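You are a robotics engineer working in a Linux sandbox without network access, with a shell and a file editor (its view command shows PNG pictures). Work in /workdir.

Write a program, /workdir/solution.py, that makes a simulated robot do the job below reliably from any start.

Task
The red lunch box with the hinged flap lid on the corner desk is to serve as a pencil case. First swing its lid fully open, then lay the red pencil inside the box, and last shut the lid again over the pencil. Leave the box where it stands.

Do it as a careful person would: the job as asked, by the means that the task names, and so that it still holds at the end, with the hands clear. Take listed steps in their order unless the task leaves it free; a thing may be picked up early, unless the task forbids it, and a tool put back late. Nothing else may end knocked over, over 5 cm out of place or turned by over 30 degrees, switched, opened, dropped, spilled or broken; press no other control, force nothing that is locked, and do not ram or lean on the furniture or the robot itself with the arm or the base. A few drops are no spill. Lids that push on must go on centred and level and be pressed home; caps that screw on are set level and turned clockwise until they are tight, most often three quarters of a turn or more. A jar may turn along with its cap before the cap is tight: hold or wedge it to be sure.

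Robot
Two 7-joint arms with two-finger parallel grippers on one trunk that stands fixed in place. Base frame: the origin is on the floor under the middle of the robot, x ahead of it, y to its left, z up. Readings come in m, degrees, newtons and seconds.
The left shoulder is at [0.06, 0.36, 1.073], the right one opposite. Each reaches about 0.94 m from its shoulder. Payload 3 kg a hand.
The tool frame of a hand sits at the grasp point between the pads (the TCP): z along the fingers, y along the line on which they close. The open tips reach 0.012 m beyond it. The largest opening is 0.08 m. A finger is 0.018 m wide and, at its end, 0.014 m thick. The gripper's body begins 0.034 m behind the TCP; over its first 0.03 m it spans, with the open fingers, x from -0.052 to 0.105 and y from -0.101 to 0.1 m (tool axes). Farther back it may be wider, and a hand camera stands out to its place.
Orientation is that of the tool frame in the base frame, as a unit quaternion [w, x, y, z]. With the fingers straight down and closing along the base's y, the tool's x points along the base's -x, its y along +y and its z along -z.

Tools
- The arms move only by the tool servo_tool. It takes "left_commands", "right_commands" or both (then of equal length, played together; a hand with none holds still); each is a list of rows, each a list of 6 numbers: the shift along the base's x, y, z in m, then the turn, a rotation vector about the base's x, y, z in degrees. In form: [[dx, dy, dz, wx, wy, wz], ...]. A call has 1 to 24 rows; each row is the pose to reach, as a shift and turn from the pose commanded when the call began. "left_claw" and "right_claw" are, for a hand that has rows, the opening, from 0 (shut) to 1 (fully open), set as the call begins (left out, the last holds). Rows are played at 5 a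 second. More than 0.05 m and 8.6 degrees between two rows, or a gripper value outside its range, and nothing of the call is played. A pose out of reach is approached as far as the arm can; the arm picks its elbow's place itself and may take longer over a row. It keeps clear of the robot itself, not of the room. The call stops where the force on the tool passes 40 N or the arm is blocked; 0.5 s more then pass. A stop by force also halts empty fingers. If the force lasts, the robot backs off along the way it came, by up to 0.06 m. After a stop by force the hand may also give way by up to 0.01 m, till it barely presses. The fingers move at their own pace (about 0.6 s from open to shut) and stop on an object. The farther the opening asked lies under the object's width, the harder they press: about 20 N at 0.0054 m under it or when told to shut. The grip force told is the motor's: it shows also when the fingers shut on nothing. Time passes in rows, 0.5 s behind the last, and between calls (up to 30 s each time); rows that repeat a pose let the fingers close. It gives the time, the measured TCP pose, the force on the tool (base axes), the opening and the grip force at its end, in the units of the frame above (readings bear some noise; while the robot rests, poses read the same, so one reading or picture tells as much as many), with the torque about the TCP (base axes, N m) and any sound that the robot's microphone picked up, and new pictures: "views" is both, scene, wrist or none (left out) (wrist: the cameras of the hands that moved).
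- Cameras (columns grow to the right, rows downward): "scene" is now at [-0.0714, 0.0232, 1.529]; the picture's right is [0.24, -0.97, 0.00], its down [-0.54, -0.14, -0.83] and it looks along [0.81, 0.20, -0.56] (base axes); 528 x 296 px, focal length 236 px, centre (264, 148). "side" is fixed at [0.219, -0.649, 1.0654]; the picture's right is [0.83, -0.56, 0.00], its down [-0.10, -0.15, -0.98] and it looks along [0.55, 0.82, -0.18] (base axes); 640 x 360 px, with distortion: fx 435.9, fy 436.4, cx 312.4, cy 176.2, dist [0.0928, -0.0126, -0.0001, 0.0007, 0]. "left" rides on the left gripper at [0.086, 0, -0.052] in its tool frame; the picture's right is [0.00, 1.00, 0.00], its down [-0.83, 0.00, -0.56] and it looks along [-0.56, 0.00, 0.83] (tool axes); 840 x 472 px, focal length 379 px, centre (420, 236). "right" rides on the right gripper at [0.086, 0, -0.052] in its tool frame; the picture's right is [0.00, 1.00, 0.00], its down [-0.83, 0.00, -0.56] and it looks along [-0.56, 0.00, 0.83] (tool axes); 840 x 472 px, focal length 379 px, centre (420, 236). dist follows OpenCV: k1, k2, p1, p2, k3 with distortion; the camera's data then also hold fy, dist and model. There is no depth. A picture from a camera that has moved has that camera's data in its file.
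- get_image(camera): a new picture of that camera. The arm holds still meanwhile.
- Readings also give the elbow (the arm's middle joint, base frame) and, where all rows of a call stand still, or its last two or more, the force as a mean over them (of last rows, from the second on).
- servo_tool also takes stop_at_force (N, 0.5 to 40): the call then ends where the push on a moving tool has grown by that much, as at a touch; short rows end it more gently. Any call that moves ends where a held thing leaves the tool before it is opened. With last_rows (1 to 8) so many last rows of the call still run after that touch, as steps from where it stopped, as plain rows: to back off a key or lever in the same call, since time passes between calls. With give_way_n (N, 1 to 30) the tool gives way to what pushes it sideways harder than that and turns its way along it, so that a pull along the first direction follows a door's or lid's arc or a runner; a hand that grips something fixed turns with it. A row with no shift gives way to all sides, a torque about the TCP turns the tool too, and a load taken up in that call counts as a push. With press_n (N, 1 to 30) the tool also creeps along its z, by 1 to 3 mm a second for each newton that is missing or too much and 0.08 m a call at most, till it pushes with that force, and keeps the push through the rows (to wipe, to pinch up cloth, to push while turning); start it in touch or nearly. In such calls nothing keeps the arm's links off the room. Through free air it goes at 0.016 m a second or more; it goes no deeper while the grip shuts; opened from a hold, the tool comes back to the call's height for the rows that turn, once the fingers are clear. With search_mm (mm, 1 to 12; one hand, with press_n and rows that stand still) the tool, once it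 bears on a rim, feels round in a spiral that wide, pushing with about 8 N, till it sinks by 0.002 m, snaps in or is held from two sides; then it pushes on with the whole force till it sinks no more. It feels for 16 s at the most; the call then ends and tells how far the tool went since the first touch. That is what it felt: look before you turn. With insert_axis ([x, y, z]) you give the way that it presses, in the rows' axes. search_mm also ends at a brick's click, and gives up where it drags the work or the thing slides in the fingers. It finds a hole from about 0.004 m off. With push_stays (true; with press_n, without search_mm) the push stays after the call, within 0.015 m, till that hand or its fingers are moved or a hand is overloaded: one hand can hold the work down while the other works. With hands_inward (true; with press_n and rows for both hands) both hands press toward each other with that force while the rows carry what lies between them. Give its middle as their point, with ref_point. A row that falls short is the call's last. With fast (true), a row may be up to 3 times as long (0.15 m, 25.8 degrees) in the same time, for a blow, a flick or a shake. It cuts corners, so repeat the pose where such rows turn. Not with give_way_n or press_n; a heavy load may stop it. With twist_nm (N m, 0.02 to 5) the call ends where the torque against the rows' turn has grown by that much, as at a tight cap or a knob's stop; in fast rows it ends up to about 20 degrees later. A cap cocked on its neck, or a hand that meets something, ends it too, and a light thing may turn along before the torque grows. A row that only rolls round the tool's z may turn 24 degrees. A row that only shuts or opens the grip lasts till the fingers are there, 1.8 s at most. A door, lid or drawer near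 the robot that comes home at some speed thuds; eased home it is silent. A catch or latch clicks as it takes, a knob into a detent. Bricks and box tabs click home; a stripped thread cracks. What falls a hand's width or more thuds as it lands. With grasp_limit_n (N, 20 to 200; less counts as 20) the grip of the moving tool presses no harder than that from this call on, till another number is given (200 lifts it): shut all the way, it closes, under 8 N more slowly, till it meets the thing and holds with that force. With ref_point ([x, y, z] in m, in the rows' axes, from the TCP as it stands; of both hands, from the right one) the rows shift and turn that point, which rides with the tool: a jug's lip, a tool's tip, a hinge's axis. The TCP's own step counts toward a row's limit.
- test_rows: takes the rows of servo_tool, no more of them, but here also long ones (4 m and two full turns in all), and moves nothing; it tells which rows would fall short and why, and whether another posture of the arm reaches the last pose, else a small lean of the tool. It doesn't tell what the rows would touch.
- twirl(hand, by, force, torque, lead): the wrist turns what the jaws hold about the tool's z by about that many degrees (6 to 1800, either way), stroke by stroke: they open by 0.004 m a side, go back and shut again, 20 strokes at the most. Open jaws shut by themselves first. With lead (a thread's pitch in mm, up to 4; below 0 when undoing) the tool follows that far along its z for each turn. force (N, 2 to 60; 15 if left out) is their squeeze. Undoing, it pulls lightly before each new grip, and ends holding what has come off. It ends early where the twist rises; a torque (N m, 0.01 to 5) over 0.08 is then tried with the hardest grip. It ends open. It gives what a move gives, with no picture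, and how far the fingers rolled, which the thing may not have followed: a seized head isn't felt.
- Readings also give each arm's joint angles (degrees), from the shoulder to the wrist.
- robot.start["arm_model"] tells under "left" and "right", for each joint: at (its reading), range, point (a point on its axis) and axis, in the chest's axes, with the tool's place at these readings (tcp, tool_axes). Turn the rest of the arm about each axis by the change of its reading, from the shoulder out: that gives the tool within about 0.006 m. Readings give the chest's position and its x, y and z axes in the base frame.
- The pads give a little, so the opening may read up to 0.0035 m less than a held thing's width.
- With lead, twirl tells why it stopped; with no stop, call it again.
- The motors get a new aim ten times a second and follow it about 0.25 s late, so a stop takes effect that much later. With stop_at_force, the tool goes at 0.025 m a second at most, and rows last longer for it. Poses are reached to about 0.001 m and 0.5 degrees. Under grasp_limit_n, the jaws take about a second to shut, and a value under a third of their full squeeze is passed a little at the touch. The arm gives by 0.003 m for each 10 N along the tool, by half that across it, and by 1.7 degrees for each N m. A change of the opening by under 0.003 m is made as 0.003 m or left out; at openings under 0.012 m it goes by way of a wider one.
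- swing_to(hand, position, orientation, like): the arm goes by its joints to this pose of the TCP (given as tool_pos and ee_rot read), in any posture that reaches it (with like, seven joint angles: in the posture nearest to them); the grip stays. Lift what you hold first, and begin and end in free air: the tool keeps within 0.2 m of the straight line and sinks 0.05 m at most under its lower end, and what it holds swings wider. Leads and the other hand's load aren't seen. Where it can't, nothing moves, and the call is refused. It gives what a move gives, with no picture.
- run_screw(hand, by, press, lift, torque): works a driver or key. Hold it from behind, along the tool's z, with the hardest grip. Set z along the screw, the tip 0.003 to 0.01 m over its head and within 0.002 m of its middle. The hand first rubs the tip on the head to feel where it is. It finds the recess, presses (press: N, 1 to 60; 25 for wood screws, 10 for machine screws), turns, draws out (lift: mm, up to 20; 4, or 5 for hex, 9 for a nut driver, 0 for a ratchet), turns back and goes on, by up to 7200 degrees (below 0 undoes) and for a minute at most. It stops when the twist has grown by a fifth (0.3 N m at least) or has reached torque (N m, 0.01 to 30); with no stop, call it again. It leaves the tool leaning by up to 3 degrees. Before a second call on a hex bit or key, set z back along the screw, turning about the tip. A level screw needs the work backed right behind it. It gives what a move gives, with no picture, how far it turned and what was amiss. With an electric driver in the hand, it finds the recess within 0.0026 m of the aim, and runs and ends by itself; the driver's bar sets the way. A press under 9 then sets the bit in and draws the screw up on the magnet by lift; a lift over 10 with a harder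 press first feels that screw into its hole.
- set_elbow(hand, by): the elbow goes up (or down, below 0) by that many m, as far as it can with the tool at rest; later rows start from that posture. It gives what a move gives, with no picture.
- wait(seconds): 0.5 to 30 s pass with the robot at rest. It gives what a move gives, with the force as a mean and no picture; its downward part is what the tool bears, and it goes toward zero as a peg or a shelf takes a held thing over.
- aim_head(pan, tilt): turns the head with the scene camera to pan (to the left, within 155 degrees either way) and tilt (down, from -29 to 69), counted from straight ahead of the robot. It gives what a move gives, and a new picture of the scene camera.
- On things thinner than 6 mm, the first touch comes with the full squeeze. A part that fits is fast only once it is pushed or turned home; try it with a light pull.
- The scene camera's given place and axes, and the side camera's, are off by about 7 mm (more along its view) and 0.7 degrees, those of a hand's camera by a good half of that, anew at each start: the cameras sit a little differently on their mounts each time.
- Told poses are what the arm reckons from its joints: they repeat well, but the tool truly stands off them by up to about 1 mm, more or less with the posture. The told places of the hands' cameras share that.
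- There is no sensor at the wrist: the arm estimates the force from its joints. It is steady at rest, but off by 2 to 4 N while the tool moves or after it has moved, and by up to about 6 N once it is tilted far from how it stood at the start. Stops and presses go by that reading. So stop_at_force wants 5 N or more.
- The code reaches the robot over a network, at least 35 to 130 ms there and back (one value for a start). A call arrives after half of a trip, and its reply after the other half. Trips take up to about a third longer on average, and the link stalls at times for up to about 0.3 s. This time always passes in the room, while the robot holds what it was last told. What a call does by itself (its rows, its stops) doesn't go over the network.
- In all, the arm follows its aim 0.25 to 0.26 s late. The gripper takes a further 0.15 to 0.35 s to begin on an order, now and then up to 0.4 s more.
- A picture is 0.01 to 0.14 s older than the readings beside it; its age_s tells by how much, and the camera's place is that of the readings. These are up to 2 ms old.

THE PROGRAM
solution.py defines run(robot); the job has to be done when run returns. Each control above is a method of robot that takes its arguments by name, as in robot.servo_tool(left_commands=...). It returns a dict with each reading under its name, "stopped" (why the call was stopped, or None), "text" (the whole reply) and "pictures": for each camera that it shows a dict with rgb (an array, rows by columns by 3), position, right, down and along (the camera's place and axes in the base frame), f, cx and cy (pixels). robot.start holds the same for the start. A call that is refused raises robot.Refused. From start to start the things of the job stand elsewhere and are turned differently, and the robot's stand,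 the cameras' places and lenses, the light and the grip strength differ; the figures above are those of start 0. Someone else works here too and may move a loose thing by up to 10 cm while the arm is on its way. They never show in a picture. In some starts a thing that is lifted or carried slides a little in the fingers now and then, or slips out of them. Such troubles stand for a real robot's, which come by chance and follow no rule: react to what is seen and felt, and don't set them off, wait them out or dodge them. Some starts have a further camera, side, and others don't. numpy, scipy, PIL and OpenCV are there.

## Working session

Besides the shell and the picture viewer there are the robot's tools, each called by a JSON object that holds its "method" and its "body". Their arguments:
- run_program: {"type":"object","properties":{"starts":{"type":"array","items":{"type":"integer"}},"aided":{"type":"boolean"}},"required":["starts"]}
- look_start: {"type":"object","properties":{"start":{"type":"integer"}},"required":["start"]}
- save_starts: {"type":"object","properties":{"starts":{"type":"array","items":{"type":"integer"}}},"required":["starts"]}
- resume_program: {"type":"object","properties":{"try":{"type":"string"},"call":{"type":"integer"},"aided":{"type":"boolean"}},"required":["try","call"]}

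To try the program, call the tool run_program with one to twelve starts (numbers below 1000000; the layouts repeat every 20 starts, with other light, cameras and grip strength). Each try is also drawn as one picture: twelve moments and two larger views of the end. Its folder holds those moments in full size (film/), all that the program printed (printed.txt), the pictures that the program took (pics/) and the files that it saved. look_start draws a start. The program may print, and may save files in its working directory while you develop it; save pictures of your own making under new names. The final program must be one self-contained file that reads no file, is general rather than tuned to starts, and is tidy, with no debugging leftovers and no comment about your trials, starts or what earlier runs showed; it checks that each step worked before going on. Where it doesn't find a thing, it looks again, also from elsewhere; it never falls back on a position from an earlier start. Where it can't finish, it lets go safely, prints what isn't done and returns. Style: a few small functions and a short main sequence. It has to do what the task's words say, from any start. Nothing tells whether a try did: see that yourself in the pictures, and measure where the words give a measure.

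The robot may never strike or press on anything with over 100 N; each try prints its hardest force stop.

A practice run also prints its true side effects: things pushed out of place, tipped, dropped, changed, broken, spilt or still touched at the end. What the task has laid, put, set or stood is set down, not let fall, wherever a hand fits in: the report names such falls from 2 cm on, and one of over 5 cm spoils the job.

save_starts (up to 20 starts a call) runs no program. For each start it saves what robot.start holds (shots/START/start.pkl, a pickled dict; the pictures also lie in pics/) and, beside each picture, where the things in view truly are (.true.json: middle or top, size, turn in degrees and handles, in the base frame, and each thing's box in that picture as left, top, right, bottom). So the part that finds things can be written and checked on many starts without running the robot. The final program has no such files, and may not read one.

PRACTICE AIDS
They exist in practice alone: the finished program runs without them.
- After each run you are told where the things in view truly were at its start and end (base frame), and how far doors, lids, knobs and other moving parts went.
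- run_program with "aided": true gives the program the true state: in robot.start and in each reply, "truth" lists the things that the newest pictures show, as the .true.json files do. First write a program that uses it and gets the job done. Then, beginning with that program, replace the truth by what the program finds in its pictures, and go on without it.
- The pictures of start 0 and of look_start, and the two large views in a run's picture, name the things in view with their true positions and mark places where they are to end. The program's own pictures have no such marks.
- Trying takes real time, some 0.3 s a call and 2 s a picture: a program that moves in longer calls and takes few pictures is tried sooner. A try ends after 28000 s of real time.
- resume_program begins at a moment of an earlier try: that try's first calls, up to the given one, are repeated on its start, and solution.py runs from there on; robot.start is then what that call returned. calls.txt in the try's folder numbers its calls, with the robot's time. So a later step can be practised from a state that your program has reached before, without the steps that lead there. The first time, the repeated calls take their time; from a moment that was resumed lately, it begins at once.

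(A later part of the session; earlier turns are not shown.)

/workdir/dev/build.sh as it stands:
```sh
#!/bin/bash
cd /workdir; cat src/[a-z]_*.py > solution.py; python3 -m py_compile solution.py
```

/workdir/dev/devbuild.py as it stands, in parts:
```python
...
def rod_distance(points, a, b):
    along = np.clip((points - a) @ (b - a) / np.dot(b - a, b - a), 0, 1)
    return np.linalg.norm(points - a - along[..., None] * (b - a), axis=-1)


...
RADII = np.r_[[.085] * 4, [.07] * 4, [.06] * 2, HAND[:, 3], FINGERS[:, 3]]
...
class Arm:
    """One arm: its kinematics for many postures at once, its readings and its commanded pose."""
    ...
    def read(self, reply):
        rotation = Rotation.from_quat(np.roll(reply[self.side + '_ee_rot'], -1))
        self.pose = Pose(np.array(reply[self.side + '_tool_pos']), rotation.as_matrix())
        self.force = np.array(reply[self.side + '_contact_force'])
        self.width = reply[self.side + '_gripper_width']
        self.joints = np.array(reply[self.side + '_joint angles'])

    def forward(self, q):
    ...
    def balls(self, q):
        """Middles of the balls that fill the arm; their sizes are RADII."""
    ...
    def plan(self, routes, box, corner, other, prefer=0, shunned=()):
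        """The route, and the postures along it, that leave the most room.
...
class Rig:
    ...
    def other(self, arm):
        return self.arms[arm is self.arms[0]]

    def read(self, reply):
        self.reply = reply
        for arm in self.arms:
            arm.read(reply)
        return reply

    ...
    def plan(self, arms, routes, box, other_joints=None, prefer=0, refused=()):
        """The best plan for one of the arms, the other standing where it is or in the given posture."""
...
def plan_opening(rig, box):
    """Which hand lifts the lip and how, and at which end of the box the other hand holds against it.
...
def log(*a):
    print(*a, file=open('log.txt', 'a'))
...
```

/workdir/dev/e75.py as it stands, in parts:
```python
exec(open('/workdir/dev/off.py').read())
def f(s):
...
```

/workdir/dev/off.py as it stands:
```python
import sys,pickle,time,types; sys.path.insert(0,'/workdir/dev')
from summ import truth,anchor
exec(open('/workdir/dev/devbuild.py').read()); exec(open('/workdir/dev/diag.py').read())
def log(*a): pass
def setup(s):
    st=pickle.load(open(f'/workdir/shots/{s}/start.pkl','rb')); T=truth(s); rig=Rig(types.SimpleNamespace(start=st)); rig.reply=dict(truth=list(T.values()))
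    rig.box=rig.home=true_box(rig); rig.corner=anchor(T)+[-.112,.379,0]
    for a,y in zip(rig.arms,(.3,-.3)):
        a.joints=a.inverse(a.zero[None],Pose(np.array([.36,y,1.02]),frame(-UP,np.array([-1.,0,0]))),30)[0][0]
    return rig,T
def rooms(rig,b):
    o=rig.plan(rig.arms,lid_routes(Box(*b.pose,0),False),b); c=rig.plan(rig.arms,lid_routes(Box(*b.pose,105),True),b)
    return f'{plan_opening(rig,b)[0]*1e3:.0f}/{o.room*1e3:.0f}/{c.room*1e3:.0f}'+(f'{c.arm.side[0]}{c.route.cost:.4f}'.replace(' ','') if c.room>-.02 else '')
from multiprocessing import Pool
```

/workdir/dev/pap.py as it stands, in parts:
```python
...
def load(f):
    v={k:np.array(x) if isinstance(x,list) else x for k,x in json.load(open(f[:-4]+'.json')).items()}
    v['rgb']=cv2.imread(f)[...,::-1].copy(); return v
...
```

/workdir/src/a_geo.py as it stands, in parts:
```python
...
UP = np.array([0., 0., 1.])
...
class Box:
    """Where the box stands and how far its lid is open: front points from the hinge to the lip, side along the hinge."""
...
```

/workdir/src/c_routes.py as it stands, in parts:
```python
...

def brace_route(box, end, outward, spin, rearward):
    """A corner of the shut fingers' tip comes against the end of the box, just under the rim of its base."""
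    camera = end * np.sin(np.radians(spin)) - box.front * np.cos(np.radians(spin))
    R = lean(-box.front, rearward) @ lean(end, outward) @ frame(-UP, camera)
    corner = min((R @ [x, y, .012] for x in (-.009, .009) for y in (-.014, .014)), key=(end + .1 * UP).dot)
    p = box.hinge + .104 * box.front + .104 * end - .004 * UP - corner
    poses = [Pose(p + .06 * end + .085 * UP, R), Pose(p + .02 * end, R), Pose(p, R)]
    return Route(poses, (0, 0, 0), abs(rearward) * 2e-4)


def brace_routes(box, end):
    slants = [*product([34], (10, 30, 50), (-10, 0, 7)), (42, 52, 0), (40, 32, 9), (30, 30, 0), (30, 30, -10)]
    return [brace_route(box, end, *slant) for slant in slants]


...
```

```bash
cd /workdir; for d in runs/0[7-9]*_* runs/1*_*; do s=${d##*start}; m=$((s%20)); if [ $m = 15 -o $m = 4 ] && [ -f $d/log.txt ]; then echo $d $(grep -h '^  here\|^  room' $d/log.txt | head -4); fi; done; for d in runs/*; do s=${d##*start}; m=$((s%20)); if [ $m = 15 -o $m = 4 ] && [ ! -f $d/log.txt ]; then echo $d $(wc -l < $d/calls.txt); fi; done | tail -8
```

```text
runs/070_start4
runs/071_start24
runs/072_start24
runs/073_start44
runs/076_start44 room 0.015 [0. 0.] room 0.017 [ 0.007 -1.357] room 0.009 [ 0. 15.] room 0.009 [ 0. 15.]
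runs/076_start55 room 0.012 [ 0. 15.] room 0.002 [ 0.005 10.857] room 0.005 [ 0.006 11.402] room 0.006 [ 0. 15.]
runs/077_start64 here -0.064 room 0.012 [0.035 0. ] here 0.015 here 0.016
runs/077_start75 here -0.271 room 0.012 [ 0.02 20. ] here -0.016 room 0.012 [ 0.02 20. ]
runs/078_start64 here -0.07 room 0.012 [0.035 0. ] here 0.015 here 0.02
runs/080_start104 here -0.056 room 0.012 [0.035 0. ] here 0.015 here 0.018
runs/080_start124 here -0.073 room 0.012 [0.035 0. ] here -0.109 room 0.012 [0.035 0. ]
runs/080_start2004 here -0.069 room 0.012 [0.035 0. ] here 0.015 here 0.015
runs/081_start2004
runs/082_start2004 here 0.024
runs/083_start2004 here 0.02 here 0.024
runs/084_start144 here -0.084 room 0.012 [0.035 0. ] here 0.015 here 0.012
runs/084_start164 here -0.074 room 0.012 [0.035 0. ] here 0.015 here 0.012
runs/118_start55015 here -0.695 room 0.013 [ 0.02 20. ] here 0.016 here 0.022
runs/062_start4 75
runs/079_start2004 193
runs/079_start3015 260
runs/086_start20004 210
runs/086_start22015 234
runs/099_start44004 193
runs/100_start55015 218
runs/124_start64004 211
```

```bash
cd /workdir; bash dev/build.sh
```

```text
(no output)
```

{"method": "run_program", "body": {"starts": [63003,43003,21003,66006,55015,164], "aided": true}}

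```text
start 63003: the program ran to its end; ended at 494 s after 269 calls; force stops 4, the hardest at 40 N; side effects: none; picture: runs/132_start63003/film.png
truly, at the start (base frame, m): lunch box lid middle [0.768, -0.049, 0.797], turned to -0.0 degrees (shut 0.0, open 105.0); pencil middle [0.788, 0.255, 0.734], turned -168.0 degrees; circuit sketch middle [0.707, 0.214, 0.73], its own corners [[0.599, 0.232, 0.73], [0.681, 0.108, 0.73], [0.814, 0.196, 0.73], [0.733, 0.32, 0.731]], 100% lying open; fleece wrap middle [0.87, -0.411, 0.79], its own corners [[1.167, -0.491, 0.765], [0.685, -0.137, 0.658], [0.789, -0.397, 0.42], [1.068, -0.533, 0.594]], 17% lying open
truly, at the end (base frame, m): lunch box lid middle [0.766, -0.048, 0.797], turned to -0.0 degrees (shut 0.0, open 105.0); pencil middle [0.785, -0.02, 0.738], turned 120.0 degrees
truly, parts that move: lunch box lid turns from 0 (shut) to 105 (open) degrees: -0 at the start, -0 to 105 on the way, -0 at the end; silver first monitor turns from 0 (shut) to 25 (open) degrees: 0 at the start, 0 to 0 on the way, 0 at the end; office chair seat turns from 0 (shut) to 360 (open) degrees: -0 at the start, -0 to -0 on the way, -0 at the end
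Once more: no hand finds a way there.

start 43003: the program ran to its end; ended at 468 s after 270 calls; force stops 1, the hardest at 40 N; side effects: none; picture: runs/132_start43003/film.png
truly, at the start (base frame, m): lunch box lid middle [0.768, -0.049, 0.797], turned to -0.0 degrees (shut 0.0, open 105.0); pencil middle [0.788, 0.255, 0.734], turned -168.0 degrees; circuit sketch middle [0.707, 0.214, 0.73], its own corners [[0.599, 0.232, 0.73], [0.681, 0.108, 0.73], [0.814, 0.196, 0.73], [0.733, 0.32, 0.731]], 100% lying open
truly, at the end (base frame, m): lunch box lid middle [0.766, -0.049, 0.797], turned to -0.0 degrees (shut 0.0, open 105.0); pencil middle [0.786, -0.033, 0.738], turned 120.0 degrees
truly, parts that move: lunch box lid turns from 0 (shut) to 105 (open) degrees: -0 at the start, -0 to 105 on the way, -0 at the end; silver first monitor turns from 0 (shut) to 25 (open) degrees: 0 at the start, 0 to 0 on the way, 0 at the end; office chair seat turns from 0 (shut) to 360 (open) degrees: -0 at the start, -0 to -0 on the way, -0 at the end

start 21003: the program ran to its end; ended at 735 s after 415 calls; force stops 3, the hardest at 40 N; side effects: none; picture: runs/132_start21003/film.png
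truly, at the start (base frame, m): lunch box lid middle [0.768, -0.049, 0.797], turned to -0.0 degrees (shut 0.0, open 105.0); pencil middle [0.788, 0.255, 0.734], turned -168.0 degrees; circuit sketch middle [0.707, 0.214, 0.73], its own corners [[0.599, 0.232, 0.73], [0.681, 0.108, 0.73], [0.814, 0.196, 0.73], [0.733, 0.32, 0.731]], 100% lying open
truly, at the end (base frame, m): lunch box lid middle [0.729, -0.062, 0.797], turned to -0.0 degrees (shut 0.0, open 105.0); pencil middle [0.788, 0.255, 0.734], turned -168.0 degrees
truly, parts that move: lunch box lid turns from 0 (shut) to 105 (open) degrees: -0 at the start, -0 to -0 on the way, -0 at the end
Once more: no hand finds a way there.
Once more: no hand finds a way there.
Once more: no hand finds a way there.
Once more: no hand finds a way there.
Once more: no hand finds a way there.
Once more: no hand finds a way there.
Once more: no hand finds a way there.
Once more: no hand finds a way there.
Once more: no hand finds a way there.
Once more: no hand finds a way there.
Once more: no hand finds a way there.
Once more: no hand finds a way there.
Not done: opening the lid, laying the pencil in the box, shutting the lid, leaving the box in its place (16 attempts have failed).

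start 66006: the program ran to its end; ended at 370 s after 205 calls; force stops 0; side effects: none; picture: runs/132_start66006/film.png
truly, at the start (base frame, m): lunch box lid middle [0.635, -0.111, 0.797], turned to -0.0 degrees (shut 0.0, open 105.0); pencil middle [0.602, 0.185, 0.734], turned 76.0 degrees; circuit sketch middle [0.607, 0.114, 0.73], its own corners [[0.499, 0.132, 0.73], [0.581, 0.008, 0.73], [0.714, 0.096, 0.73], [0.633, 0.22, 0.73]], 100% lying open; lunch box middle [0.638, -0.112, 0.752], turned -104.0 degrees; timing sketch middle [0.662, -0.118, 0.73], its own corners [[0.641, -0.271, 0.73], [0.791, -0.202, 0.73], [0.682, 0.034, 0.73], [0.533, -0.035, 0.731]], 100% lying open; memory card box middle [0.719, 0.281, 0.741], turned 20.0 degrees
truly, at the end (base frame, m): lunch box lid middle [0.636, -0.112, 0.797], turned to -0.0 degrees (shut 0.0, open 105.0); pencil middle [0.583, -0.102, 0.738], turned 75.0 degrees; circuit sketch middle [0.607, 0.114, 0.73], its own corners [[0.5, 0.132, 0.73], [0.581, 0.008, 0.73], [0.715, 0.097, 0.73], [0.633, 0.22, 0.73]], 100% lying open; lunch box middle [0.639, -0.112, 0.752], turned -104.0 degrees; timing sketch middle [0.661, -0.118, 0.73], its own corners [[0.637, -0.27, 0.73], [0.788, -0.204, 0.73], [0.686, 0.034, 0.73], [0.534, -0.031, 0.731]], 100% lying open
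truly, parts that move: lunch box lid turns from 0 (shut) to 105 (open) degrees: -0 at the start, -0 to 105 on the way, -0 at the end; office chair seat turns from 0 (shut) to 360 (open) degrees: -0 at the start, -0 to -0 on the way, -0 at the end

start 55015: the program ran to its end; ended at 420 s after 234 calls; force stops 0; side effects: none; picture: runs/132_start55015/film.png
truly, at the start (base frame, m): lunch box lid middle [0.709, -0.141, 0.797], turned to -0.0 degrees (shut 0.0, open 105.0); pencil middle [0.654, 0.193, 0.734], turned -94.0 degrees; circuit sketch middle [0.657, 0.114, 0.73], its own corners [[0.549, 0.132, 0.73], [0.631, 0.008, 0.73], [0.764, 0.096, 0.73], [0.683, 0.22, 0.73]], 100% lying open; memory card box middle [0.769, 0.281, 0.741], turned 20.0 degrees; lunch box middle [0.706, -0.142, 0.752], turned 109.0 degrees; coaster middle [0.769, 0.281, 0.732], turned 0.0 degrees
truly, at the end (base frame, m): lunch box lid middle [0.705, -0.14, 0.797], turned to -0.0 degrees (shut 0.0, open 105.0); pencil middle [0.717, -0.135, 0.738], turned -36.0 degrees; lunch box top [0.703, -0.141, 0.734], turned 113.0 degrees; circuit sketch middle [0.657, 0.114, 0.73], its own corners [[0.549, 0.131, 0.73], [0.631, 0.008, 0.73], [0.764, 0.097, 0.73], [0.682, 0.22, 0.73]], 100% lying open
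truly, parts that move: lunch box lid turns from 0 (shut) to 105 (open) degrees: -0 at the start, -0 to 105 on the way, -0 at the end; office chair seat turns from 0 (shut) to 360 (open) degrees: -0 at the start, -0 to -0 on the way, -0 at the end; silver first monitor turns from 0 (shut) to 25 (open) degrees: 0 at the start, 0 to 0 on the way, 0 at the end
Once more: the right hand was stopped on its way.

start 164: the program ran to its end; ended at 401 s after 229 calls; force stops 0; side effects: none; picture: runs/132_start164/film.png
truly, at the start (base frame, m): lunch box lid middle [0.786, -0.193, 0.797], turned to -0.0 degrees (shut 0.0, open 105.0); pencil middle [0.761, 0.075, 0.734], turned 92.0 degrees; circuit sketch middle [0.707, 0.064, 0.73], its own corners [[0.599, 0.082, 0.73], [0.681, -0.042, 0.73], [0.814, 0.046, 0.73], [0.733, 0.17, 0.731]], 100% lying open; memory card box middle [0.819, 0.231, 0.741], turned 20.0 degrees; mug cover middle [0.965, 0.079, 0.834], turned 0.0 degrees; coaster middle [0.819, 0.231, 0.732], turned 0.0 degrees; silver first monitor middle [1.075, 0.289, 1.245], turned to 0.0 degrees (shut 0.0, open 25.0); mug middle [0.947, 0.082, 0.773], turned 170.0 degrees
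truly, at the end (base frame, m): lunch box lid middle [0.787, -0.194, 0.797], turned to -0.0 degrees (shut 0.0, open 105.0); pencil middle [0.758, -0.209, 0.738], turned -78.0 degrees; lunch box top [0.79, -0.194, 0.734], turned -77.0 degrees
truly, parts that move: lunch box lid turns from 0 (shut) to 105 (open) degrees: -0 at the start, -0 to 105 on the way, -0 at the end; silver first monitor turns from 0 (shut) to 25 (open) degrees: 0 at the start, 0 to 0 on the way, 0 at the end; office chair seat turns from 0 (shut) to 360 (open) degrees: -0 at the start, -0 to -0 on the way, -0 at the end
```

```bash
cd /workdir; for f in runs/132_*/log.txt; do echo $f; grep 'survey\|!!\|  room\|slide\|FAILED\|refused' $f | sed 's/survey \[[^]]*\]/s/' | cut -c1-75; done
```

```text
runs/132_start164/log.txt
  s [ 788.8 -192.3  193.3   -0.1] [ 0.  -0.1 -0.  -0.1]
  room 0.014 [0.035 0.   ]
  slide [ 755. -200.  193.] 0.0009094372105892046 [-0.8  0.5  2.1] 0.8187 (
  s [ 757.8 -200.1  193.2    0.3] [-0.2 -1.   0.1  0.3]
  s [ 763.  -195.5  187.8    2.9] [ 0.6 -0.5 -0.3  0.3]
  s [ 760.3 -195.9  186.8  104.7] [ 1.  -1.7 -0.1 -0.3]
  s [ 761.2 -195.7  186.9  104.3] [ 0.1 -1.9 -0.  -0.7]
  s [ 758.  -196.1  186.6    2.3] [ 0.3 -1.5 -0.3 -0.3]
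  s [ 758.1 -196.3  186.6    2.5] [ 0.3 -1.3 -0.3 -0.1]
  s [ 761.3 -195.7  186.8    0.1] [ 0.1 -0.9 -0.1  0.1]
  slide [ 789. -192.  193.] 0.0009461552199089074 [-2.9 -1.4  1.3] 0.8186 (
  s [ 782.5 -191.9  186.9   -0.3] [ 0.9 -1.  -0.2 -0.3]
  slide [ 789. -192.  193.] -0.00023888557409652324 [-3.4 -0.6  6.9] 0.8184
  s [ 788.9 -192.5  192.5   -0.2] [ 0.6 -1.3 -0.3 -0.2]
runs/132_start21003/log.txt
  s [767.  -49.   30.7  -0.4] [ 1.2  0.1  0.1 -0.4]
  room -0.004 [ 0.045 29.   ]
   !! stopped in row 5 (left hand): the force on the tool passed its limit 
  slide [726. -67.  60.] 0.0006509397537737061 [-3.2 -0.7  3.3] 0.8182 ((-0
  s [728.4 -63.9  60.7  -0.5] [ 1.8 -0.2  0.5 -0.5]
   refused it found no way there; nothing moved [-37.2 -79.7  59.  157.5  5
   refused it found no way there; nothing moved [-37.2 -79.7  59.  157.5  5
FAILED no hand finds a way there
  s [728.3 -66.   61.9  -0.6] [ 1.2 -0.6  0.7 -0.6]
   refused it found no way there; nothing moved [-37.  -79.5  59.  157.5  5
   refused it found no way there; nothing moved [-37.  -79.5  59.  157.5  5
FAILED no hand finds a way there
   refused it found no way there; nothing moved [   7.6   65.6   41.    57.
  s [729.  -58.1  62.7  -0.3] [ 1.4  0.1  0.8 -0.3]
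   refused it found no way there; nothing moved [-33.2 -73.7  57.3 158.1  5
   refused it found no way there; nothing moved [-33.2 -73.7  57.3 158.1  5
   refused it found no way there; nothing moved [-33.2 -73.7  57.3 158.1  5
   refused it found no way there; nothing moved [-33.2 -73.7  57.3 158.1  5
   refused it found no way there; nothing moved [-33.2 -73.7  57.3 158.1  5
   refused it found no way there; nothing moved [-33.2 -73.7  57.3 158.1  5
   refused it found no way there; nothing moved [-33.2 -73.7  57.3 158.1  5
   refused it found no way there; nothing moved [-33.2 -73.7  57.3 158.1  5
FAILED no hand finds a way there
  s [723.6 -51.3  65.3  -0.7] [ 1.9 -0.4  0.6 -0.7]
   refused it found no way there; nothing moved [-32.8 -73.1  57.  158.2  5
   refused it found no way there; nothing moved [-32.8 -73.1  57.  158.2  5
   refused it found no way there; nothing moved [-32.8 -73.1  57.  158.2  5
   refused it found no way there; nothing moved [-32.8 -73.1  57.  158.2  5
   refused it found no way there; nothing moved [-32.8 -73.1  57.  158.2  5
   refused it found no way there; nothing moved [-32.8 -73.1  57.  158.2  5
FAILED no hand finds a way there
   refused it found no way there; nothing moved [   8.7   65.2   40.9   58.
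  s [723.5 -53.3  66.7  -0.3] [ 1.9 -0.3  0.3 -0.3]
   refused it found no way there; nothing moved [-33.  -73.8  57.2 158.3  5
   refused it found no way there; nothing moved [-33.  -73.8  57.2 158.3  5
   refused it found no way there; nothing moved [-33.  -73.8  57.2 158.3  5
   refused it found no way there; nothing moved [-33.  -73.8  57.2 158.3  5
   refused it found no way there; nothing moved [-33.  -73.8  57.2 158.3  5
   refused it found no way there; nothing moved [-33.  -73.8  57.2 158.3  5
   refused it found no way there; nothing moved [-33.  -73.8  57.2 158.3  5
   refused it found no way there; nothing moved [-33.  -73.8  57.2 158.3  5
FAILED no hand finds a way there
  s [717.9 -46.2  69.7  -0.5] [ 1.6 -0.1  0.5 -0.5]
   refused it found no way there; nothing moved [ 84.1 -61.1 -50.8 159.7 -4
   refused it found no way there; nothing moved [ 84.1 -61.1 -50.8 159.7 -4
   refused it found no way there; nothing moved [ 84.1 -61.1 -50.8 159.7 -4
   refused it found no way there; nothing moved [ 84.1 -61.1 -50.8 159.7 -4
   refused it found no way there; nothing moved [ 84.1 -61.1 -50.8 159.7 -4
   refused it found no way there; nothing moved [ 84.1 -61.1 -50.8 159.7 -4
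   refused it found no way there; nothing moved [ 84.1 -61.1 -50.8 159.7 -4
   refused it found no way there; nothing moved [ 84.1 -61.1 -50.8 159.7 -4
FAILED no hand finds a way there
  s [712.1 -40.7  73.2  -0.3] [ 1.7 -0.2  0.6 -0.3]
  room -0.002 [ 0.045 29.   ]
   !! stopped in row 5 (left hand): the force on the tool passed its limit 
  slide [726. -67.  60.] 0.00082503890242145 [-1.9 -0.2  1.9] 0.8182 ((-0.0
  s [727.9 -63.5  61.2  -0.7] [ 1.9 -0.2  0.5 -0.7]
   refused it found no way there; nothing moved [-32.7 -72.9  56.9 158.2  5
   refused it found no way there; nothing moved [-32.7 -72.9  56.9 158.2  5
FAILED no hand finds a way there
  s [723.7 -55.8  64.9  -0.8] [ 1.5 -0.4  0.5 -0.8]
   refused it found no way there; nothing moved [-32.7 -72.8  56.9 158.2  5
   refused it found no way there; nothing moved [-32.7 -72.8  56.9 158.2  5
   refused it found no way there; nothing moved [-32.7 -72.8  56.9 158.2  5
   refused it found no way there; nothing moved [-32.7 -72.8  56.9 158.2  5
FAILED no hand finds a way there
   refused it found no way there; nothing moved [   8.2   64.9   40.7   59.
  s [723.6 -56.9  66.1  -0.5] [ 1.8 -0.6  0.5 -0.5]
   refused it found no way there; nothing moved [-33.1 -73.8  57.2 158.2  5
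   refused it found no way there; nothing moved [-33.1 -73.8  57.2 158.2  5
   refused it found no way there; nothing moved [-33.1 -73.8  57.2 158.2  5
   refused it found no way there; nothing moved [-33.1 -73.8  57.2 158.2  5
   refused it found no way there; nothing moved [-33.1 -73.8  57.2 158.2  5
   refused it found no way there; nothing moved [-33.1 -73.8  57.2 158.2  5
   refused it found no way there; nothing moved [-33.1 -73.8  57.2 158.2  5
   refused it found no way there; nothing moved [-33.1 -73.8  57.2 158.2  5
FAILED no hand finds a way there
  s [718.7 -47.5  69.   -0.6] [ 1.6 -0.1  0.5 -0.6]
   refused it found no way there; nothing moved [ 84.2 -61.2 -51.1 159.7 -4
   refused it found no way there; nothing moved [ 84.2 -61.2 -51.1 159.7 -4
   refused it found no way there; nothing moved [ 84.2 -61.2 -51.1 159.7 -4
   refused it found no way there; nothing moved [ 84.2 -61.2 -51.1 159.7 -4
   refused it found no way there; nothing moved [ 84.2 -61.2 -51.1 159.7 -4
   refused it found no way there; nothing moved [ 84.2 -61.2 -51.1 159.7 -4
   refused it found no way there; nothing moved [ 84.2 -61.2 -51.1 159.7 -4
   refused it found no way there; nothing moved [ 84.2 -61.2 -51.1 159.7 -4
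FAILED no hand finds a way there
  s [712.3 -40.7  72.5  -0.3] [ 0.8 -0.1  0.5 -0.3]
  room -0.002 [ 0.045 29.   ]
   !! stopped in row 4 (left hand): the force on the tool passed its limit 
  slide [726. -67.  60.] 0.0006102833345211567 [-4.  -0.6 -1. ] 0.8181 ((-0
  s [713.9 -40.   72.1  -0.4] [ 0.8 -0.1  0.7 -0.4]
  room -0.002 [ 0.045 29.   ]
  slide [726. -67.  60.] 0.00044162770985798467 [-4.7  1.8  1.7] 0.8179 ((-
  s [727.7 -65.2  60.4  -0.7] [ 1.7 -0.2  0.5 -0.7]
   refused it found no way there; nothing moved [-32.8 -73.2  57.2 158.1  5
   refused it found no way there; nothing moved [-32.8 -73.2  57.2 158.1  5
FAILED no hand finds a way there
  s [727.6 -68.3  62.   -0.7] [ 1.5 -0.   0.5 -0.7]
   refused it found no way there; nothing moved [-32.7 -73.1  57.1 158.2  5
   refused it found no way there; nothing moved [-32.7 -73.1  57.1 158.2  5
   refused it found no way there; nothing moved [-32.7 -73.1  57.1 158.2  5
FAILED no hand finds a way there
   refused it found no way there; nothing moved [   7.8   64.5   39.5   59.
  s [729.2 -63.   62.9  -0.5] [ 1.5 -0.7  0.4 -0.5]
runs/132_start43003/log.txt
  s [764.8 -49.8  30.3  -0.2] [-1.1  0.6 -0.4 -0.2]
  room -0.004 [ 0.045 29.   ]
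   !! stopped in row 5 (left hand): the force on the tool passed its limit 
  slide [724. -68.  59.] 0.0007709298511327856 [0.5 0.1 0.3] 0.8183 ((-0.0,
  s [760.5 -51.6  35.1  -0.1] [-1.5  0.4 -0.1 -0.1]
  room -0.009 [ 0.045 29.   ]
  slide [724. -68.  59.] 0.0004504466371672911 [1.5 1.2 4.6] 0.8183 ((-0.0,
  s [726.2 -66.5  58.9  -0.8] [-1.   0.7 -0.3 -0.8]
   refused it found no way there; nothing moved [ -7.4  72.4  56.5  63.7 -5
  s [722.7 -66.7  60.6   2.1] [-1.   0.7 -0.  -0.5]
  s [721.1 -66.8  60.5 104.9] [-0.9  0.3 -0.1 -0.1]
  s [721.2 -67.   60.5 104.9] [-1.   0.1 -0.1 -0.1]
  s [720.2 -68.6  60.1   1.7] [-0.7  0.9 -0.  -0.9]
  s [720.3 -68.1  60.2   2. ] [-0.2  1.   0.  -0.6]
  s [719.9 -72.3  60.2  -0.5] [-0.6  1.3  0.1 -0.5]
  slide [765. -50.  30.] 0.0023838800471079682 [1.4 0.6 2.6] 0.82 ((-0.0, [
  s [745.3 -56.3  34.5  -0.5] [-0.7  0.6 -0.4 -0.5]
  slide [765. -50.  30.] 0.0005207291469540489 [-1.1  1.9  6.2] 0.8194 ((-0
  s [762.6 -50.4  30.1  -0.2] [-0.7  0.3 -0.1 -0.2]
runs/132_start55015/log.txt
  s [ 705.7 -142.6  378.9   -0.3] [-0.7 -0.9 -0.3 -0.3]
  room 0.012 [ 0.02 20.  ]
  slide [ 687. -149.  399.] 0.0011466248744034025 [0.4 1.4 3.3] 0.8185 ((-0
  s [ 690.1 -147.4  394.9   -0.2] [-0.7 -0.8 -0.  -0.2]
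  s [ 683.6 -149.8  398.2    2.3] [-0.6 -0.8 -0.3 -0.3]
   !! stopped in row 3 (right hand): the held thing left the tool; the comm
FAILED the right hand was stopped on its way
  s [ 685.4 -151.9  398.3  105.1] [-0.8 -0.7 -0.2  0.1]
  s [ 685.7 -151.8  398.4  105.1] [-0.5 -0.8 -0.1  0.1]
  s [ 685.6 -152.5  398.5    2. ] [-0.4 -0.7 -0.1 -0.6]
  s [ 685.3 -152.3  398.5    2.3] [-0.5 -0.4 -0.1 -0.3]
  s [ 684.3 -157.3  398.4   -0.4] [-0.5 -0.2 -0.1 -0.4]
  slide [ 706. -143.  379.] 0.0010701444508558267 [-0.8 -0.9  4.2] 0.8186 (
  s [ 697.8 -143.6  387.7   -0.4] [-0.3 -0.8 -0.3 -0.4]
  slide [ 706. -143.  379.] -0.00021202203386800657 [-1.2 -0.1  4.1] 0.8185
  s [ 702.3 -142.1  383.3   -0.1] [-0.4 -1.3 -0.1 -0.1]
runs/132_start63003/log.txt
  s [765.9 -48.8  30.6  -0.2] [ 0.3  0.9 -0.1 -0.2]
  room -0.013 [ 0.045 29.   ]
   !! stopped in row 5 (left hand): the force on the tool passed its limit 
  slide [725. -67.  60.] 0.0016871519566247007 [3.5 2.2 3.7] 0.8195 ((-0.0,
  s [731.3 -61.2  56.5  -0.5] [ 0.5  0.3  0.1 -0.5]
  room -0.01 [ 0.045 29.   ]
   !! stopped in row 5 (left hand): the force on the tool passed its limit 
  slide [725. -67.  60.] 0.000698160061194877 [3.6 0.6 5.9] 0.8193 ((-0.0, 
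  s [729.  -64.7  58.6  -0.6] [ 0.6  0.5  0.1 -0.6]
FAILED no hand finds a way there
  s [727.3 -67.   59.8  -0.3] [ 0.4  0.7  0.1 -0.3]
   !! stopped in row 3 (right hand): the force on the tool passed its limit
  s [730.4 -78.4  63.8   2.3] [ 0.8  0.6  0.2 -0.3]
  s [730.2 -79.   63.4 104.8] [ 1.5  0.6  0.2 -0.2]
  s [730.1 -78.9  63.4 104.8] [ 1.5  0.7  0.2 -0.2]
  s [729.6 -78.1  63.8   1.4] [ 1.2  0.7  0.3 -1.2]
  s [729.3 -78.3  63.7   2. ] [ 0.9  0.9  0.2 -0.6]
   !! stopped in row 4 (left hand): the force on the tool passed its limit 
  s [730.1 -83.5  63.7  -0.5] [ 1.   0.2  0.4 -0.5]
  slide [766. -49.  31.] 0.0019097304031892926 [-0.9 -0.3  3.3] 0.8191 ((-0
  s [764.1 -48.6  30.   -0. ] [ 0.1  1.   0.1 -0. ]
runs/132_start66006/log.txt
  s [ 638.8 -112.1  165.5    0.2] [-0.5 -0.3  0.   0.2]
  s [ 644.9 -111.2  167.6    2.8] [-0.4  0.  -0.3  0.2]
  s [ 653.4 -113.   168.   104.6] [-1.   0.7  0.1 -0.4]
   refused it found no way there; nothing moved [ 84.9 -62.3 -51.6 159.7 -4
  s [ 653.5 -113.2  167.9  104.7] [-1.1  0.9  0.  -0.3]
  s [ 657.  -115.   168.6    3.7] [-0.8  0.9 -0.   1.1]
  s [ 657.  -114.5  168.5    3.1] [-0.7  0.5 -0.1  0.5]
  s [ 666.9 -116.9  168.2    0.7] [-1.4 -0.1 -0.1  0.7]
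  slide [ 639. -112.  166.] 0.000980548532905058 [1.1 1.4 3.3] 0.8187 ((-0.
  s [ 639.4 -112.2  165.6    0.3] [-1.1 -0.2  0.1  0.3]
```

```bash
cd /workdir; grep -B1 -A1 'refused' runs/132_start21003/log.txt | cut -c1-200 | head -24; cat > dev/e76.py <<'E'
import re,glob,pickle
exec(open('dev/devbuild.py').read())
s=pickle.load(open('shots/0/start.pkl','rb'))
arms=[Arm(s,'left'),Arm(s,'right')]
for f in ['runs/132_start21003/log.txt']+sorted(glob.glob('runs/118*/log.txt'))+['runs/129_start3/log.txt']:
    last=None;n=0
    for l in open(f):
        if l.startswith('  plan'): last=l.split()[1:3]
        if 'refused' in l and n<22:
            n+=1
            v=[np.array(x.split(),float) for x in re.findall(r'\[([^\]]*)\]',l)]
            a,o=arms[last[0]=='right'],arms[last[0]!='right']
            q=np.linspace(v[0],v[1],21); p=a.forward(q)[2].p; b=a.balls(q); ob=o.balls(v[2][None])[0]
            ap=(np.linalg.norm(b[:,:,None]-ob,axis=3)-RADII[:,None]-RADII)
            k=np.unravel_index(ap.argmin(),ap.shape); ke=np.unravel_index(ap[-1].argmin(),ap[-1].shape)
            print(f[5:20],last,'dev %.2f'%(rod_distance(p,p[0],p[-1]).max()),'apart %.3f'%ap.min(),[int(x) for x in k],'end %.3f'%ap[-1].min(),[int(x) for x in ke],np.round(p[-1],2))
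E
python3 dev/e76.py
```

```text
  plan left -0.012 0.0
   refused it found no way there; nothing moved [-37.2 -79.7  59.  157.5  57.4  91.6  71.8] [-70. -83. 104. 128. 133.  50. -28.] [  22.9   70.2   11.5   51.6  -25.6   56.7 -200.8]
  plan left -0.013 0.0014
   refused it found no way there; nothing moved [-37.2 -79.7  59.  157.5  57.4  91.6  71.8] [-72. -77. 105. 125. 115.  44. -22.] [  22.9   70.2   11.5   51.6  -25.6   56.7 -200.8]
  plan left -0.022 0.0018
--
  plan left -0.009 0.0
   refused it found no way there; nothing moved [-37.  -79.5  59.  157.5  57.3  91.5  71.9] [-69. -83. 104. 128. 132.  49. -26.] [  10.6   74.3   36.2   52.6  -52.3   61.6 -193.5]
  plan left -0.014 0.0014
   refused it found no way there; nothing moved [-37.  -79.5  59.  157.5  57.3  91.5  71.9] [-71. -77. 106. 125. 114.  43. -19.] [  10.6   74.3   36.2   52.6  -52.3   61.6 -193.5]
  plan left -0.022 0.0018
--
  plan right 0.03 0.0
   refused it found no way there; nothing moved [   7.6   65.6   41.    57.9  -51.6   67.7 -193.3] [-123.  -61.  132.   58.   42.   77.  102.] [-37.  -79.5  59.  157.5  57.3  91.5  71.9]
  plan right 0.03 0.005
--
  plan right -0.007 0.0018
   refused it found no way there; nothing moved [-33.2 -73.7  57.3 158.1  54.   86.4 -14.9] [109.  78. -69. 110.  59.  30.  -7.] [ -6.3  78.   52.9  64.8 -56.4  49.7 -71.1]
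  plan right -0.007 0.0018
   refused it found no way there; nothing moved [-33.2 -73.7  57.3 158.1  54.   86.4 -14.9] [102.  63. -60. 113.  33.  19.   8.] [ -6.3  78.   52.9  64.8 -56.4  49.7 -71.1]
  plan right -0.007 0.0018
   refused it found no way there; nothing moved [-33.2 -73.7  57.3 158.1  54.   86.4 -14.9] [ 93.  51. -53. 115.  -2.  16.  33.] [ -6.3  78.   52.9  64.8 -56.4  49.7 -71.1]
  plan right -0.008 0.0018
   refused it found no way there; nothing moved [-33.2 -73.7  57.3 158.1  54.   86.4 -14.9] [-88. -50. 128. 114.  -7.  16.  36.] [ -6.3  78.   52.9  64.8 -56.4  49.7 -71.1]
132_start21003/ ['left', '-0.012'] dev 0.06 apart 0.001 [17, 28, 9] end 0.008 [10, 9] [0.59 0.06 0.86]
132_start21003/ ['left', '-0.013'] dev 0.05 apart -0.000 [18, 10, 9] end 0.005 [11, 9] [0.59 0.06 0.86]
132_start21003/ ['left', '-0.009'] dev 0.06 apart 0.005 [17, 28, 9] end 0.010 [10, 9] [0.58 0.05 0.86]
132_start21003/ ['left', '-0.014'] dev 0.05 apart 0.004 [18, 10, 9] end 0.011 [11, 9] [0.58 0.05 0.85]
132_start21003/ ['right', '0.03'] dev 0.69 apart 0.068 [18, 5, 8] end 0.118 [4, 8] [0.71 0.05 0.94]
132_start21003/ ['right', '-0.007'] dev 0.17 apart 0.013 [20, 20, 8] end 0.013 [20, 8] [0.58 0.05 0.85]
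132_start21003/ ['right', '-0.007'] dev 0.16 apart 0.011 [20, 20, 8] end 0.011 [20, 8] [0.58 0.06 0.85]
132_start21003/ ['right', '-0.007'] dev 0.14 apart 0.005 [20, 20, 8] end 0.005 [20, 8] [0.58 0.05 0.85]
132_start21003/ ['right', '-0.008'] dev 0.12 apart 0.002 [19, 20, 8] end 0.007 [20, 8] [0.58 0.06 0.86]
132_start21003/ ['right', '-0.01'] dev 0.09 apart 0.005 [19, 20, 8] end 0.009 [20, 8] [0.58 0.06 0.86]
132_start21003/ ['right', '-0.012'] dev 0.09 apart 0.004 [19, 20, 8] end 0.010 [20, 8] [0.58 0.06 0.86]
132_start21003/ ['right', '-0.013'] dev 0.08 apart 0.003 [19, 20, 8] end 0.009 [20, 8] [0.58 0.06 0.85]
132_start21003/ ['right', '-0.014'] dev 0.15 apart -0.004 [20, 20, 8] end -0.004 [20, 8] [0.58 0.06 0.86]
132_start21003/ ['left', '-0.004'] dev 0.06 apart 0.012 [17, 28, 9] end 0.013 [10, 9] [0.57 0.06 0.85]
132_start21003/ ['left', '-0.008'] dev 0.05 apart 0.006 [20, 11, 9] end 0.006 [11, 9] [0.57 0.06 0.86]
132_start21003/ ['left', '-0.008'] dev 0.19 apart 0.012 [20, 11, 9] end 0.012 [11, 9] [0.57 0.06 0.85]
132_start21003/ ['left', '-0.019'] dev 0.19 apart -0.004 [20, 10, 9] end -0.004 [10, 9] [0.57 0.06 0.85]
132_start21003/ ['left', '-0.019'] dev 0.18 apart 0.001 [20, 10, 9] end 0.001 [10, 9] [0.57 0.05 0.85]
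132_start21003/ ['left', '-0.02'] dev 0.15 apart -0.006 [17, 28, 9] end 0.007 [10, 9] [0.57 0.06 0.86]
132_start21003/ ['right', '0.03'] dev 0.68 apart 0.072 [18, 5, 8] end 0.123 [4, 8] [0.71 0.05 0.94]
132_start21003/ ['right', '-0.01'] dev 0.13 apart 0.001 [19, 20, 8] end 0.005 [20, 8] [0.57 0.05 0.86]
132_start21003/ ['right', '-0.01'] dev 0.16 apart 0.004 [20, 20, 8] end 0.004 [20, 8] [0.57 0.05 0.85]
118_start28014/ ['right', '0.03'] dev 0.23 apart 0.058 [20, 6, 8] end 0.058 [6, 8] [0.64 0.14 1.03]
118_start40/log ['right', '0.03'] dev 0.56 apart 0.179 [19, 5, 23] end 0.181 [4, 11] [ 0.76 -0.04  0.95]
118_start40/log ['right', '0.006'] dev 0.07 apart 0.021 [14, 6, 11] end 0.029 [5, 11] [0.65 0.07 0.81]
118_start48008/ ['left', '0.009'] dev 0.21 apart 0.107 [5, 11, 9] end 0.141 [8, 10] [ 0.73 -0.08  0.85]
118_start50010/ ['right', '0.03'] dev 0.04 apart 0.064 [12, 5, 8] end 0.128 [3, 8] [ 0.71 -0.03  1.04]
118_start55015/ ['left', '0.03'] dev 0.26 apart 0.055 [6, 21, 9] end 0.115 [8, 11] [ 0.72 -0.14  0.89]
118_start58018/ ['right', '0.03'] dev 0.61 apart 0.157 [19, 3, 8] end 0.167 [3, 8] [ 0.77 -0.11  0.94]
118_start77/log ['right', '0.02'] dev 0.21 apart 0.038 [18, 20, 8] end 0.043 [20, 8] [ 0.61 -0.    0.82]
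```

```bash
cd /workdir; cat > dev/e77.py <<'E'
exec(open('/workdir/dev/off.py').read())
src=open('/workdir/src/c_routes.py').read(); src=src[src.index('def brace_route('):src.index('def brace_routes')]
def f(c):
    s,b=c; rig,T=setup(s); b=Box(*b) if b else rig.box; out=[]
    for o,u in ((.06,.085),(.07,.06),(.08,.045),(.06,.04)):
        exec(src.replace(".06 * end + .085 * UP",f"{o} * end + {u} * UP"),globals())
        sc,end,h=plan_opening(rig,b); oth=rig.other(h.arm)
        br=rig.plan([oth],brace_routes(b,end),b,h.postures[-1])
        ap=(np.linalg.norm(oth.balls(br.postures[:1])[0][:,None]-h.arm.balls(h.postures[2:3])[0],axis=2)-RADII[:,None]-RADII).min()
        out.append(f'{sc*1e3:.0f} {h.arm.side[0]} br {br.room*1e3:.0f} ap {ap*1e3:.0f}')
    return s,*out
with Pool(3) as p:
    for r in p.imap(f,((3,(.728,-.064,60.7)),(3,(.7236,-.0513,65.3)),(3,(.73,-.063,58)),(6,None),(6,(.6319,-.1193,172.9)),(10,None),(14,None),(17,None),(18,None),(0,None),(9,None))): print(*r,sep=' | ')
E
timeout 550 python3 dev/e77.py
```

```text
3 | -4 r br -5 ap 10 | 3 r br 2 ap 29 | 6 l br 7 ap 33 | 4 l br 10 ap 32
3 | 3 l br 4 ap 11 | 13 l br 13 ap 28 | 13 l br 13 ap 43 | 13 l br 13 ap 34
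3 | -0 r br -1 ap 10 | 4 r br 3 ap 29 | -2 r br -3 ap 37 | 2 r br 1 ap 31
6 | 13 l br 13 ap 48 | 13 l br 13 ap 56 | 13 l br 13 ap 61 | 13 l br 13 ap 46
6 | 13 r br 12 ap 52 | 10 r br 9 ap 56 | 5 l br 4 ap 61 | 13 r br 12 ap 49
10 | 4 r br 3 ap 12 | 12 r br 11 ap 32 | 12 r br 11 ap 47 | 12 r br 11 ap 33
14 | 2 l br 8 ap 10 | 7 l br 8 ap 32 | 10 l br 11 ap 42 | 7 l br 8 ap 38
17 | -9 l br 8 ap 10 | -9 l br 23 ap 31 | -9 l br 23 ap 48 | -9 l br 23 ap 37
18 | -8 r br -1 ap 18 | 5 r br 4 ap 29 | 10 r br 11 ap 53 | 3 r br 2 ap 31
0 | 10 r br 11 ap 22 | 13 r br 23 ap 35 | 13 r br 23 ap 51 | 13 r br 23 ap 41
9 | 13 l br 15 ap 53 | 13 l br 15 ap 60 | 13 l br 15 ap 66 | 13 l br 15 ap 51
```

```bash
cd /workdir; grep -n "085" src/c_routes.py; cat dev/release.sh; ls src dev runs | head -80
```

```text
22:    poses = [Pose(p + .06 * end + .085 * UP, R), Pose(p + .02 * end, R), Pose(p, R)]
#!/bin/bash
cd /workdir; cat src/[a-y]_*.py | grep -v '#DEV$' | sed 's/Refused as refusal:/Refused:/' > solution.py; python3 -m py_compile solution.py; python3 -m pyflakes solution.py 2>/dev/null; grep -n 'log(\|truth\|state(' solution.py; wc -l solution.py
dev:
H.sh
L.sh
S.sh
__pycache__
build.sh
c1.py
cam.py
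cs.py
devbuild.py
diag.py
e1.py
e10.py
e11.py
e12.py
e13.py
e14.py
e15.py
e16.py
e17.py
e18.py
e19.py
e2.py
e20.py
e21.py
e22.py
e23.py
e24.py
e25.py
e26.py
e27.py
e28.py
e29.py
e3.py
e30.py
e31.py
e32.py
e33.py
e34.py
e35.py
e36.py
e37.py
e38.py
e39.py
e4.py
e40.py
e41.py
e42.py
e43.py
e44.py
e45.py
e46.py
e47.py
e48.py
e5.py
e50.py
e51.py
e52.py
e53.py
e6.py
e60.py
e61.py
e7.py
e70.py
e71.py
e72.py
e73.py
e74.py
e75.py
e76.py
e77.py
e8.py
e9.py
fit1.py
fit2.py
fit3.py
h1.py
h10.py
h11.py
h2.py
```

```bash
cd /workdir; sed -i 's/p + .06 \* end + .085 \* UP/p + .07 * end + .06 * UP/' src/c_routes.py; sed -n 1,40p src/c_routes.py; bash dev/release.sh; awk 'length>130' solution.py; cp solution.py dev/release_5.py; diff dev/release_4.py dev/release_5.py
```

```text
# ---------------------------------------------------------------- routes of the hands

def hook_route(box, end, pitches, flip):
    """Jaws round the lip, rolled toward the given end so that the pad on that side comes just under it.

    The hand comes in leaning forward by the first pitch. Under load it tips back to the second, lest its tips rub on the base.
    """
    R, tipped = (lean(box.front, pitch) @ lean(end, roll) @ frame(-UP, flip * box.front) for pitch, roll in zip(pitches, (11, 8)))
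    p = box.hinge + .139 * box.front + .0059 * UP - .0033 * end - R @ [-.009 * flip, 0, -.005]
    poses = [Pose(p + .02 * box.front + .08 * UP, R), Pose(p + .015 * box.front, R), Pose(p, R), Pose(p + .006 * UP, tipped)]
    return Route(poses, (0, 0, 0, 0), snug=.02)


def brace_route(box, end, outward, spin, rearward):
    """A corner of the shut fingers' tip comes against the end of the box, just under the rim of its base."""
    camera = end * np.sin(np.radians(spin)) - box.front * np.cos(np.radians(spin))
    R = lean(-box.front, rearward) @ lean(end, outward) @ frame(-UP, camera)
    corner = min((R @ [x, y, .012] for x in (-.009, .009) for y in (-.014, .014)), key=(end + .1 * UP).dot)
    p = box.hinge + .104 * box.front + .104 * end - .004 * UP - corner
    poses = [Pose(p + .07 * end + .06 * UP, R), Pose(p + .02 * end, R), Pose(p, R)]
    return Route(poses, (0, 0, 0), abs(rearward) * 2e-4)


def brace_routes(box, end):
    slants = [*product([34], (10, 30, 50), (-10, 0, 7)), (42, 52, 0), (40, 32, 9), (30, 30, 0), (30, 30, -10)]
    return [brace_route(box, end, *slant) for slant in slants]


def fork_pose(box, angle, bearing, dip, aside, depth, overlap, inside, flip):
    """Jaws astride the lid's front edge, and the opening that leaves a little play.

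    The hand is turned off the lid's middle line by bearing, off its plane by dip, and shifted along the edge by aside.
    The tips reach at least depth under the lip and overlap over the top; the lower one stands at most inside in the hollow.
    """
    radial, side, normal = box.lid_axes(angle).T
    bearing, (cos, sin) = np.radians(bearing), turn(UP, dip)[:2, 0]
    away = radial * np.cos(bearing) + side * np.sin(bearing)
    along, across, sideways = -cos * away - sin * normal, cos * normal - sin * away, np.cross(normal, away)
1001 solution.py
69a70,73
>     def near(self, other, metres, degrees):
>         distance, turned = self.offset(other)
>         return distance < metres and abs(turned) < degrees
> 
86a91
>     cuff = np.linalg.norm(p - [.08, -.82, -.01], axis=-1) - .05
88c93
<     return np.minimum.reduce([p[..., 2], monitor, mug, fleece, chair])
---
>     return np.minimum.reduce([p[..., 2], monitor, mug, fleece, cuff, chair])
242c247
<     slants = [(34, spin, rearward) for spin in (10, 30, 50) for rearward in (-10, 0, 7)] + [(42, 52, 0), (40, 32, 9)]
---
>     slants = [*product([34], (10, 30, 50), (-10, 0, 7)), (42, 52, 0), (40, 32, 9), (30, 30, 0), (30, 30, -10)]
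380c385
<     back, height, width, slope = (0, .0717 + 5e-4 * box.angle, .08, box.angle) if box.angle < 10 else (.02, .002, .03, 0)
---
>     back, height, width, slope = (0, .0725 + 4e-4 * box.angle, .08, box.angle) if box.angle < 10 else (.02, .002, .03, 0)
857a863
>     """Feels for the box from above and takes it along, on a long way so lightly that paper under it stays behind."""
861,862c867,868
<     for ease in (0, .0005, .001):
<         if rig.move({arm: [shifted(pose, ease * UP) for pose in route.poses[2:4]]}, step=.003):
---
>     for _ in range(3):
>         if rig.move({arm: route.poses[2:3]}, step=.003):
863a870,871
>     ease = (arm.pose.p[2] - route.poses[2].p[2] - (.0026 if rig.box.near(goal, .025, 15) else .0012)) * UP
>     rig.move({arm: [shifted(pose, ease) for pose in route.poses[2:3] * 2 + route.poses[3:4]]}, step=.012)
914,915c922
<     distance, turned = rig.box.offset(rig.home)
<     return distance < .012 and abs(turned) < 6
---
>     return rig.box.near(rig.home, .012, 6)
934c941
<             worth = room_left(rig, stand) - .002 - 1e-4 * abs(box.offset(stand)[1])
---
>             worth = -1 if box.near(stand, .005, 3) else room_left(rig, stand) - .002 - 1e-4 * abs(box.offset(stand)[1])
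```

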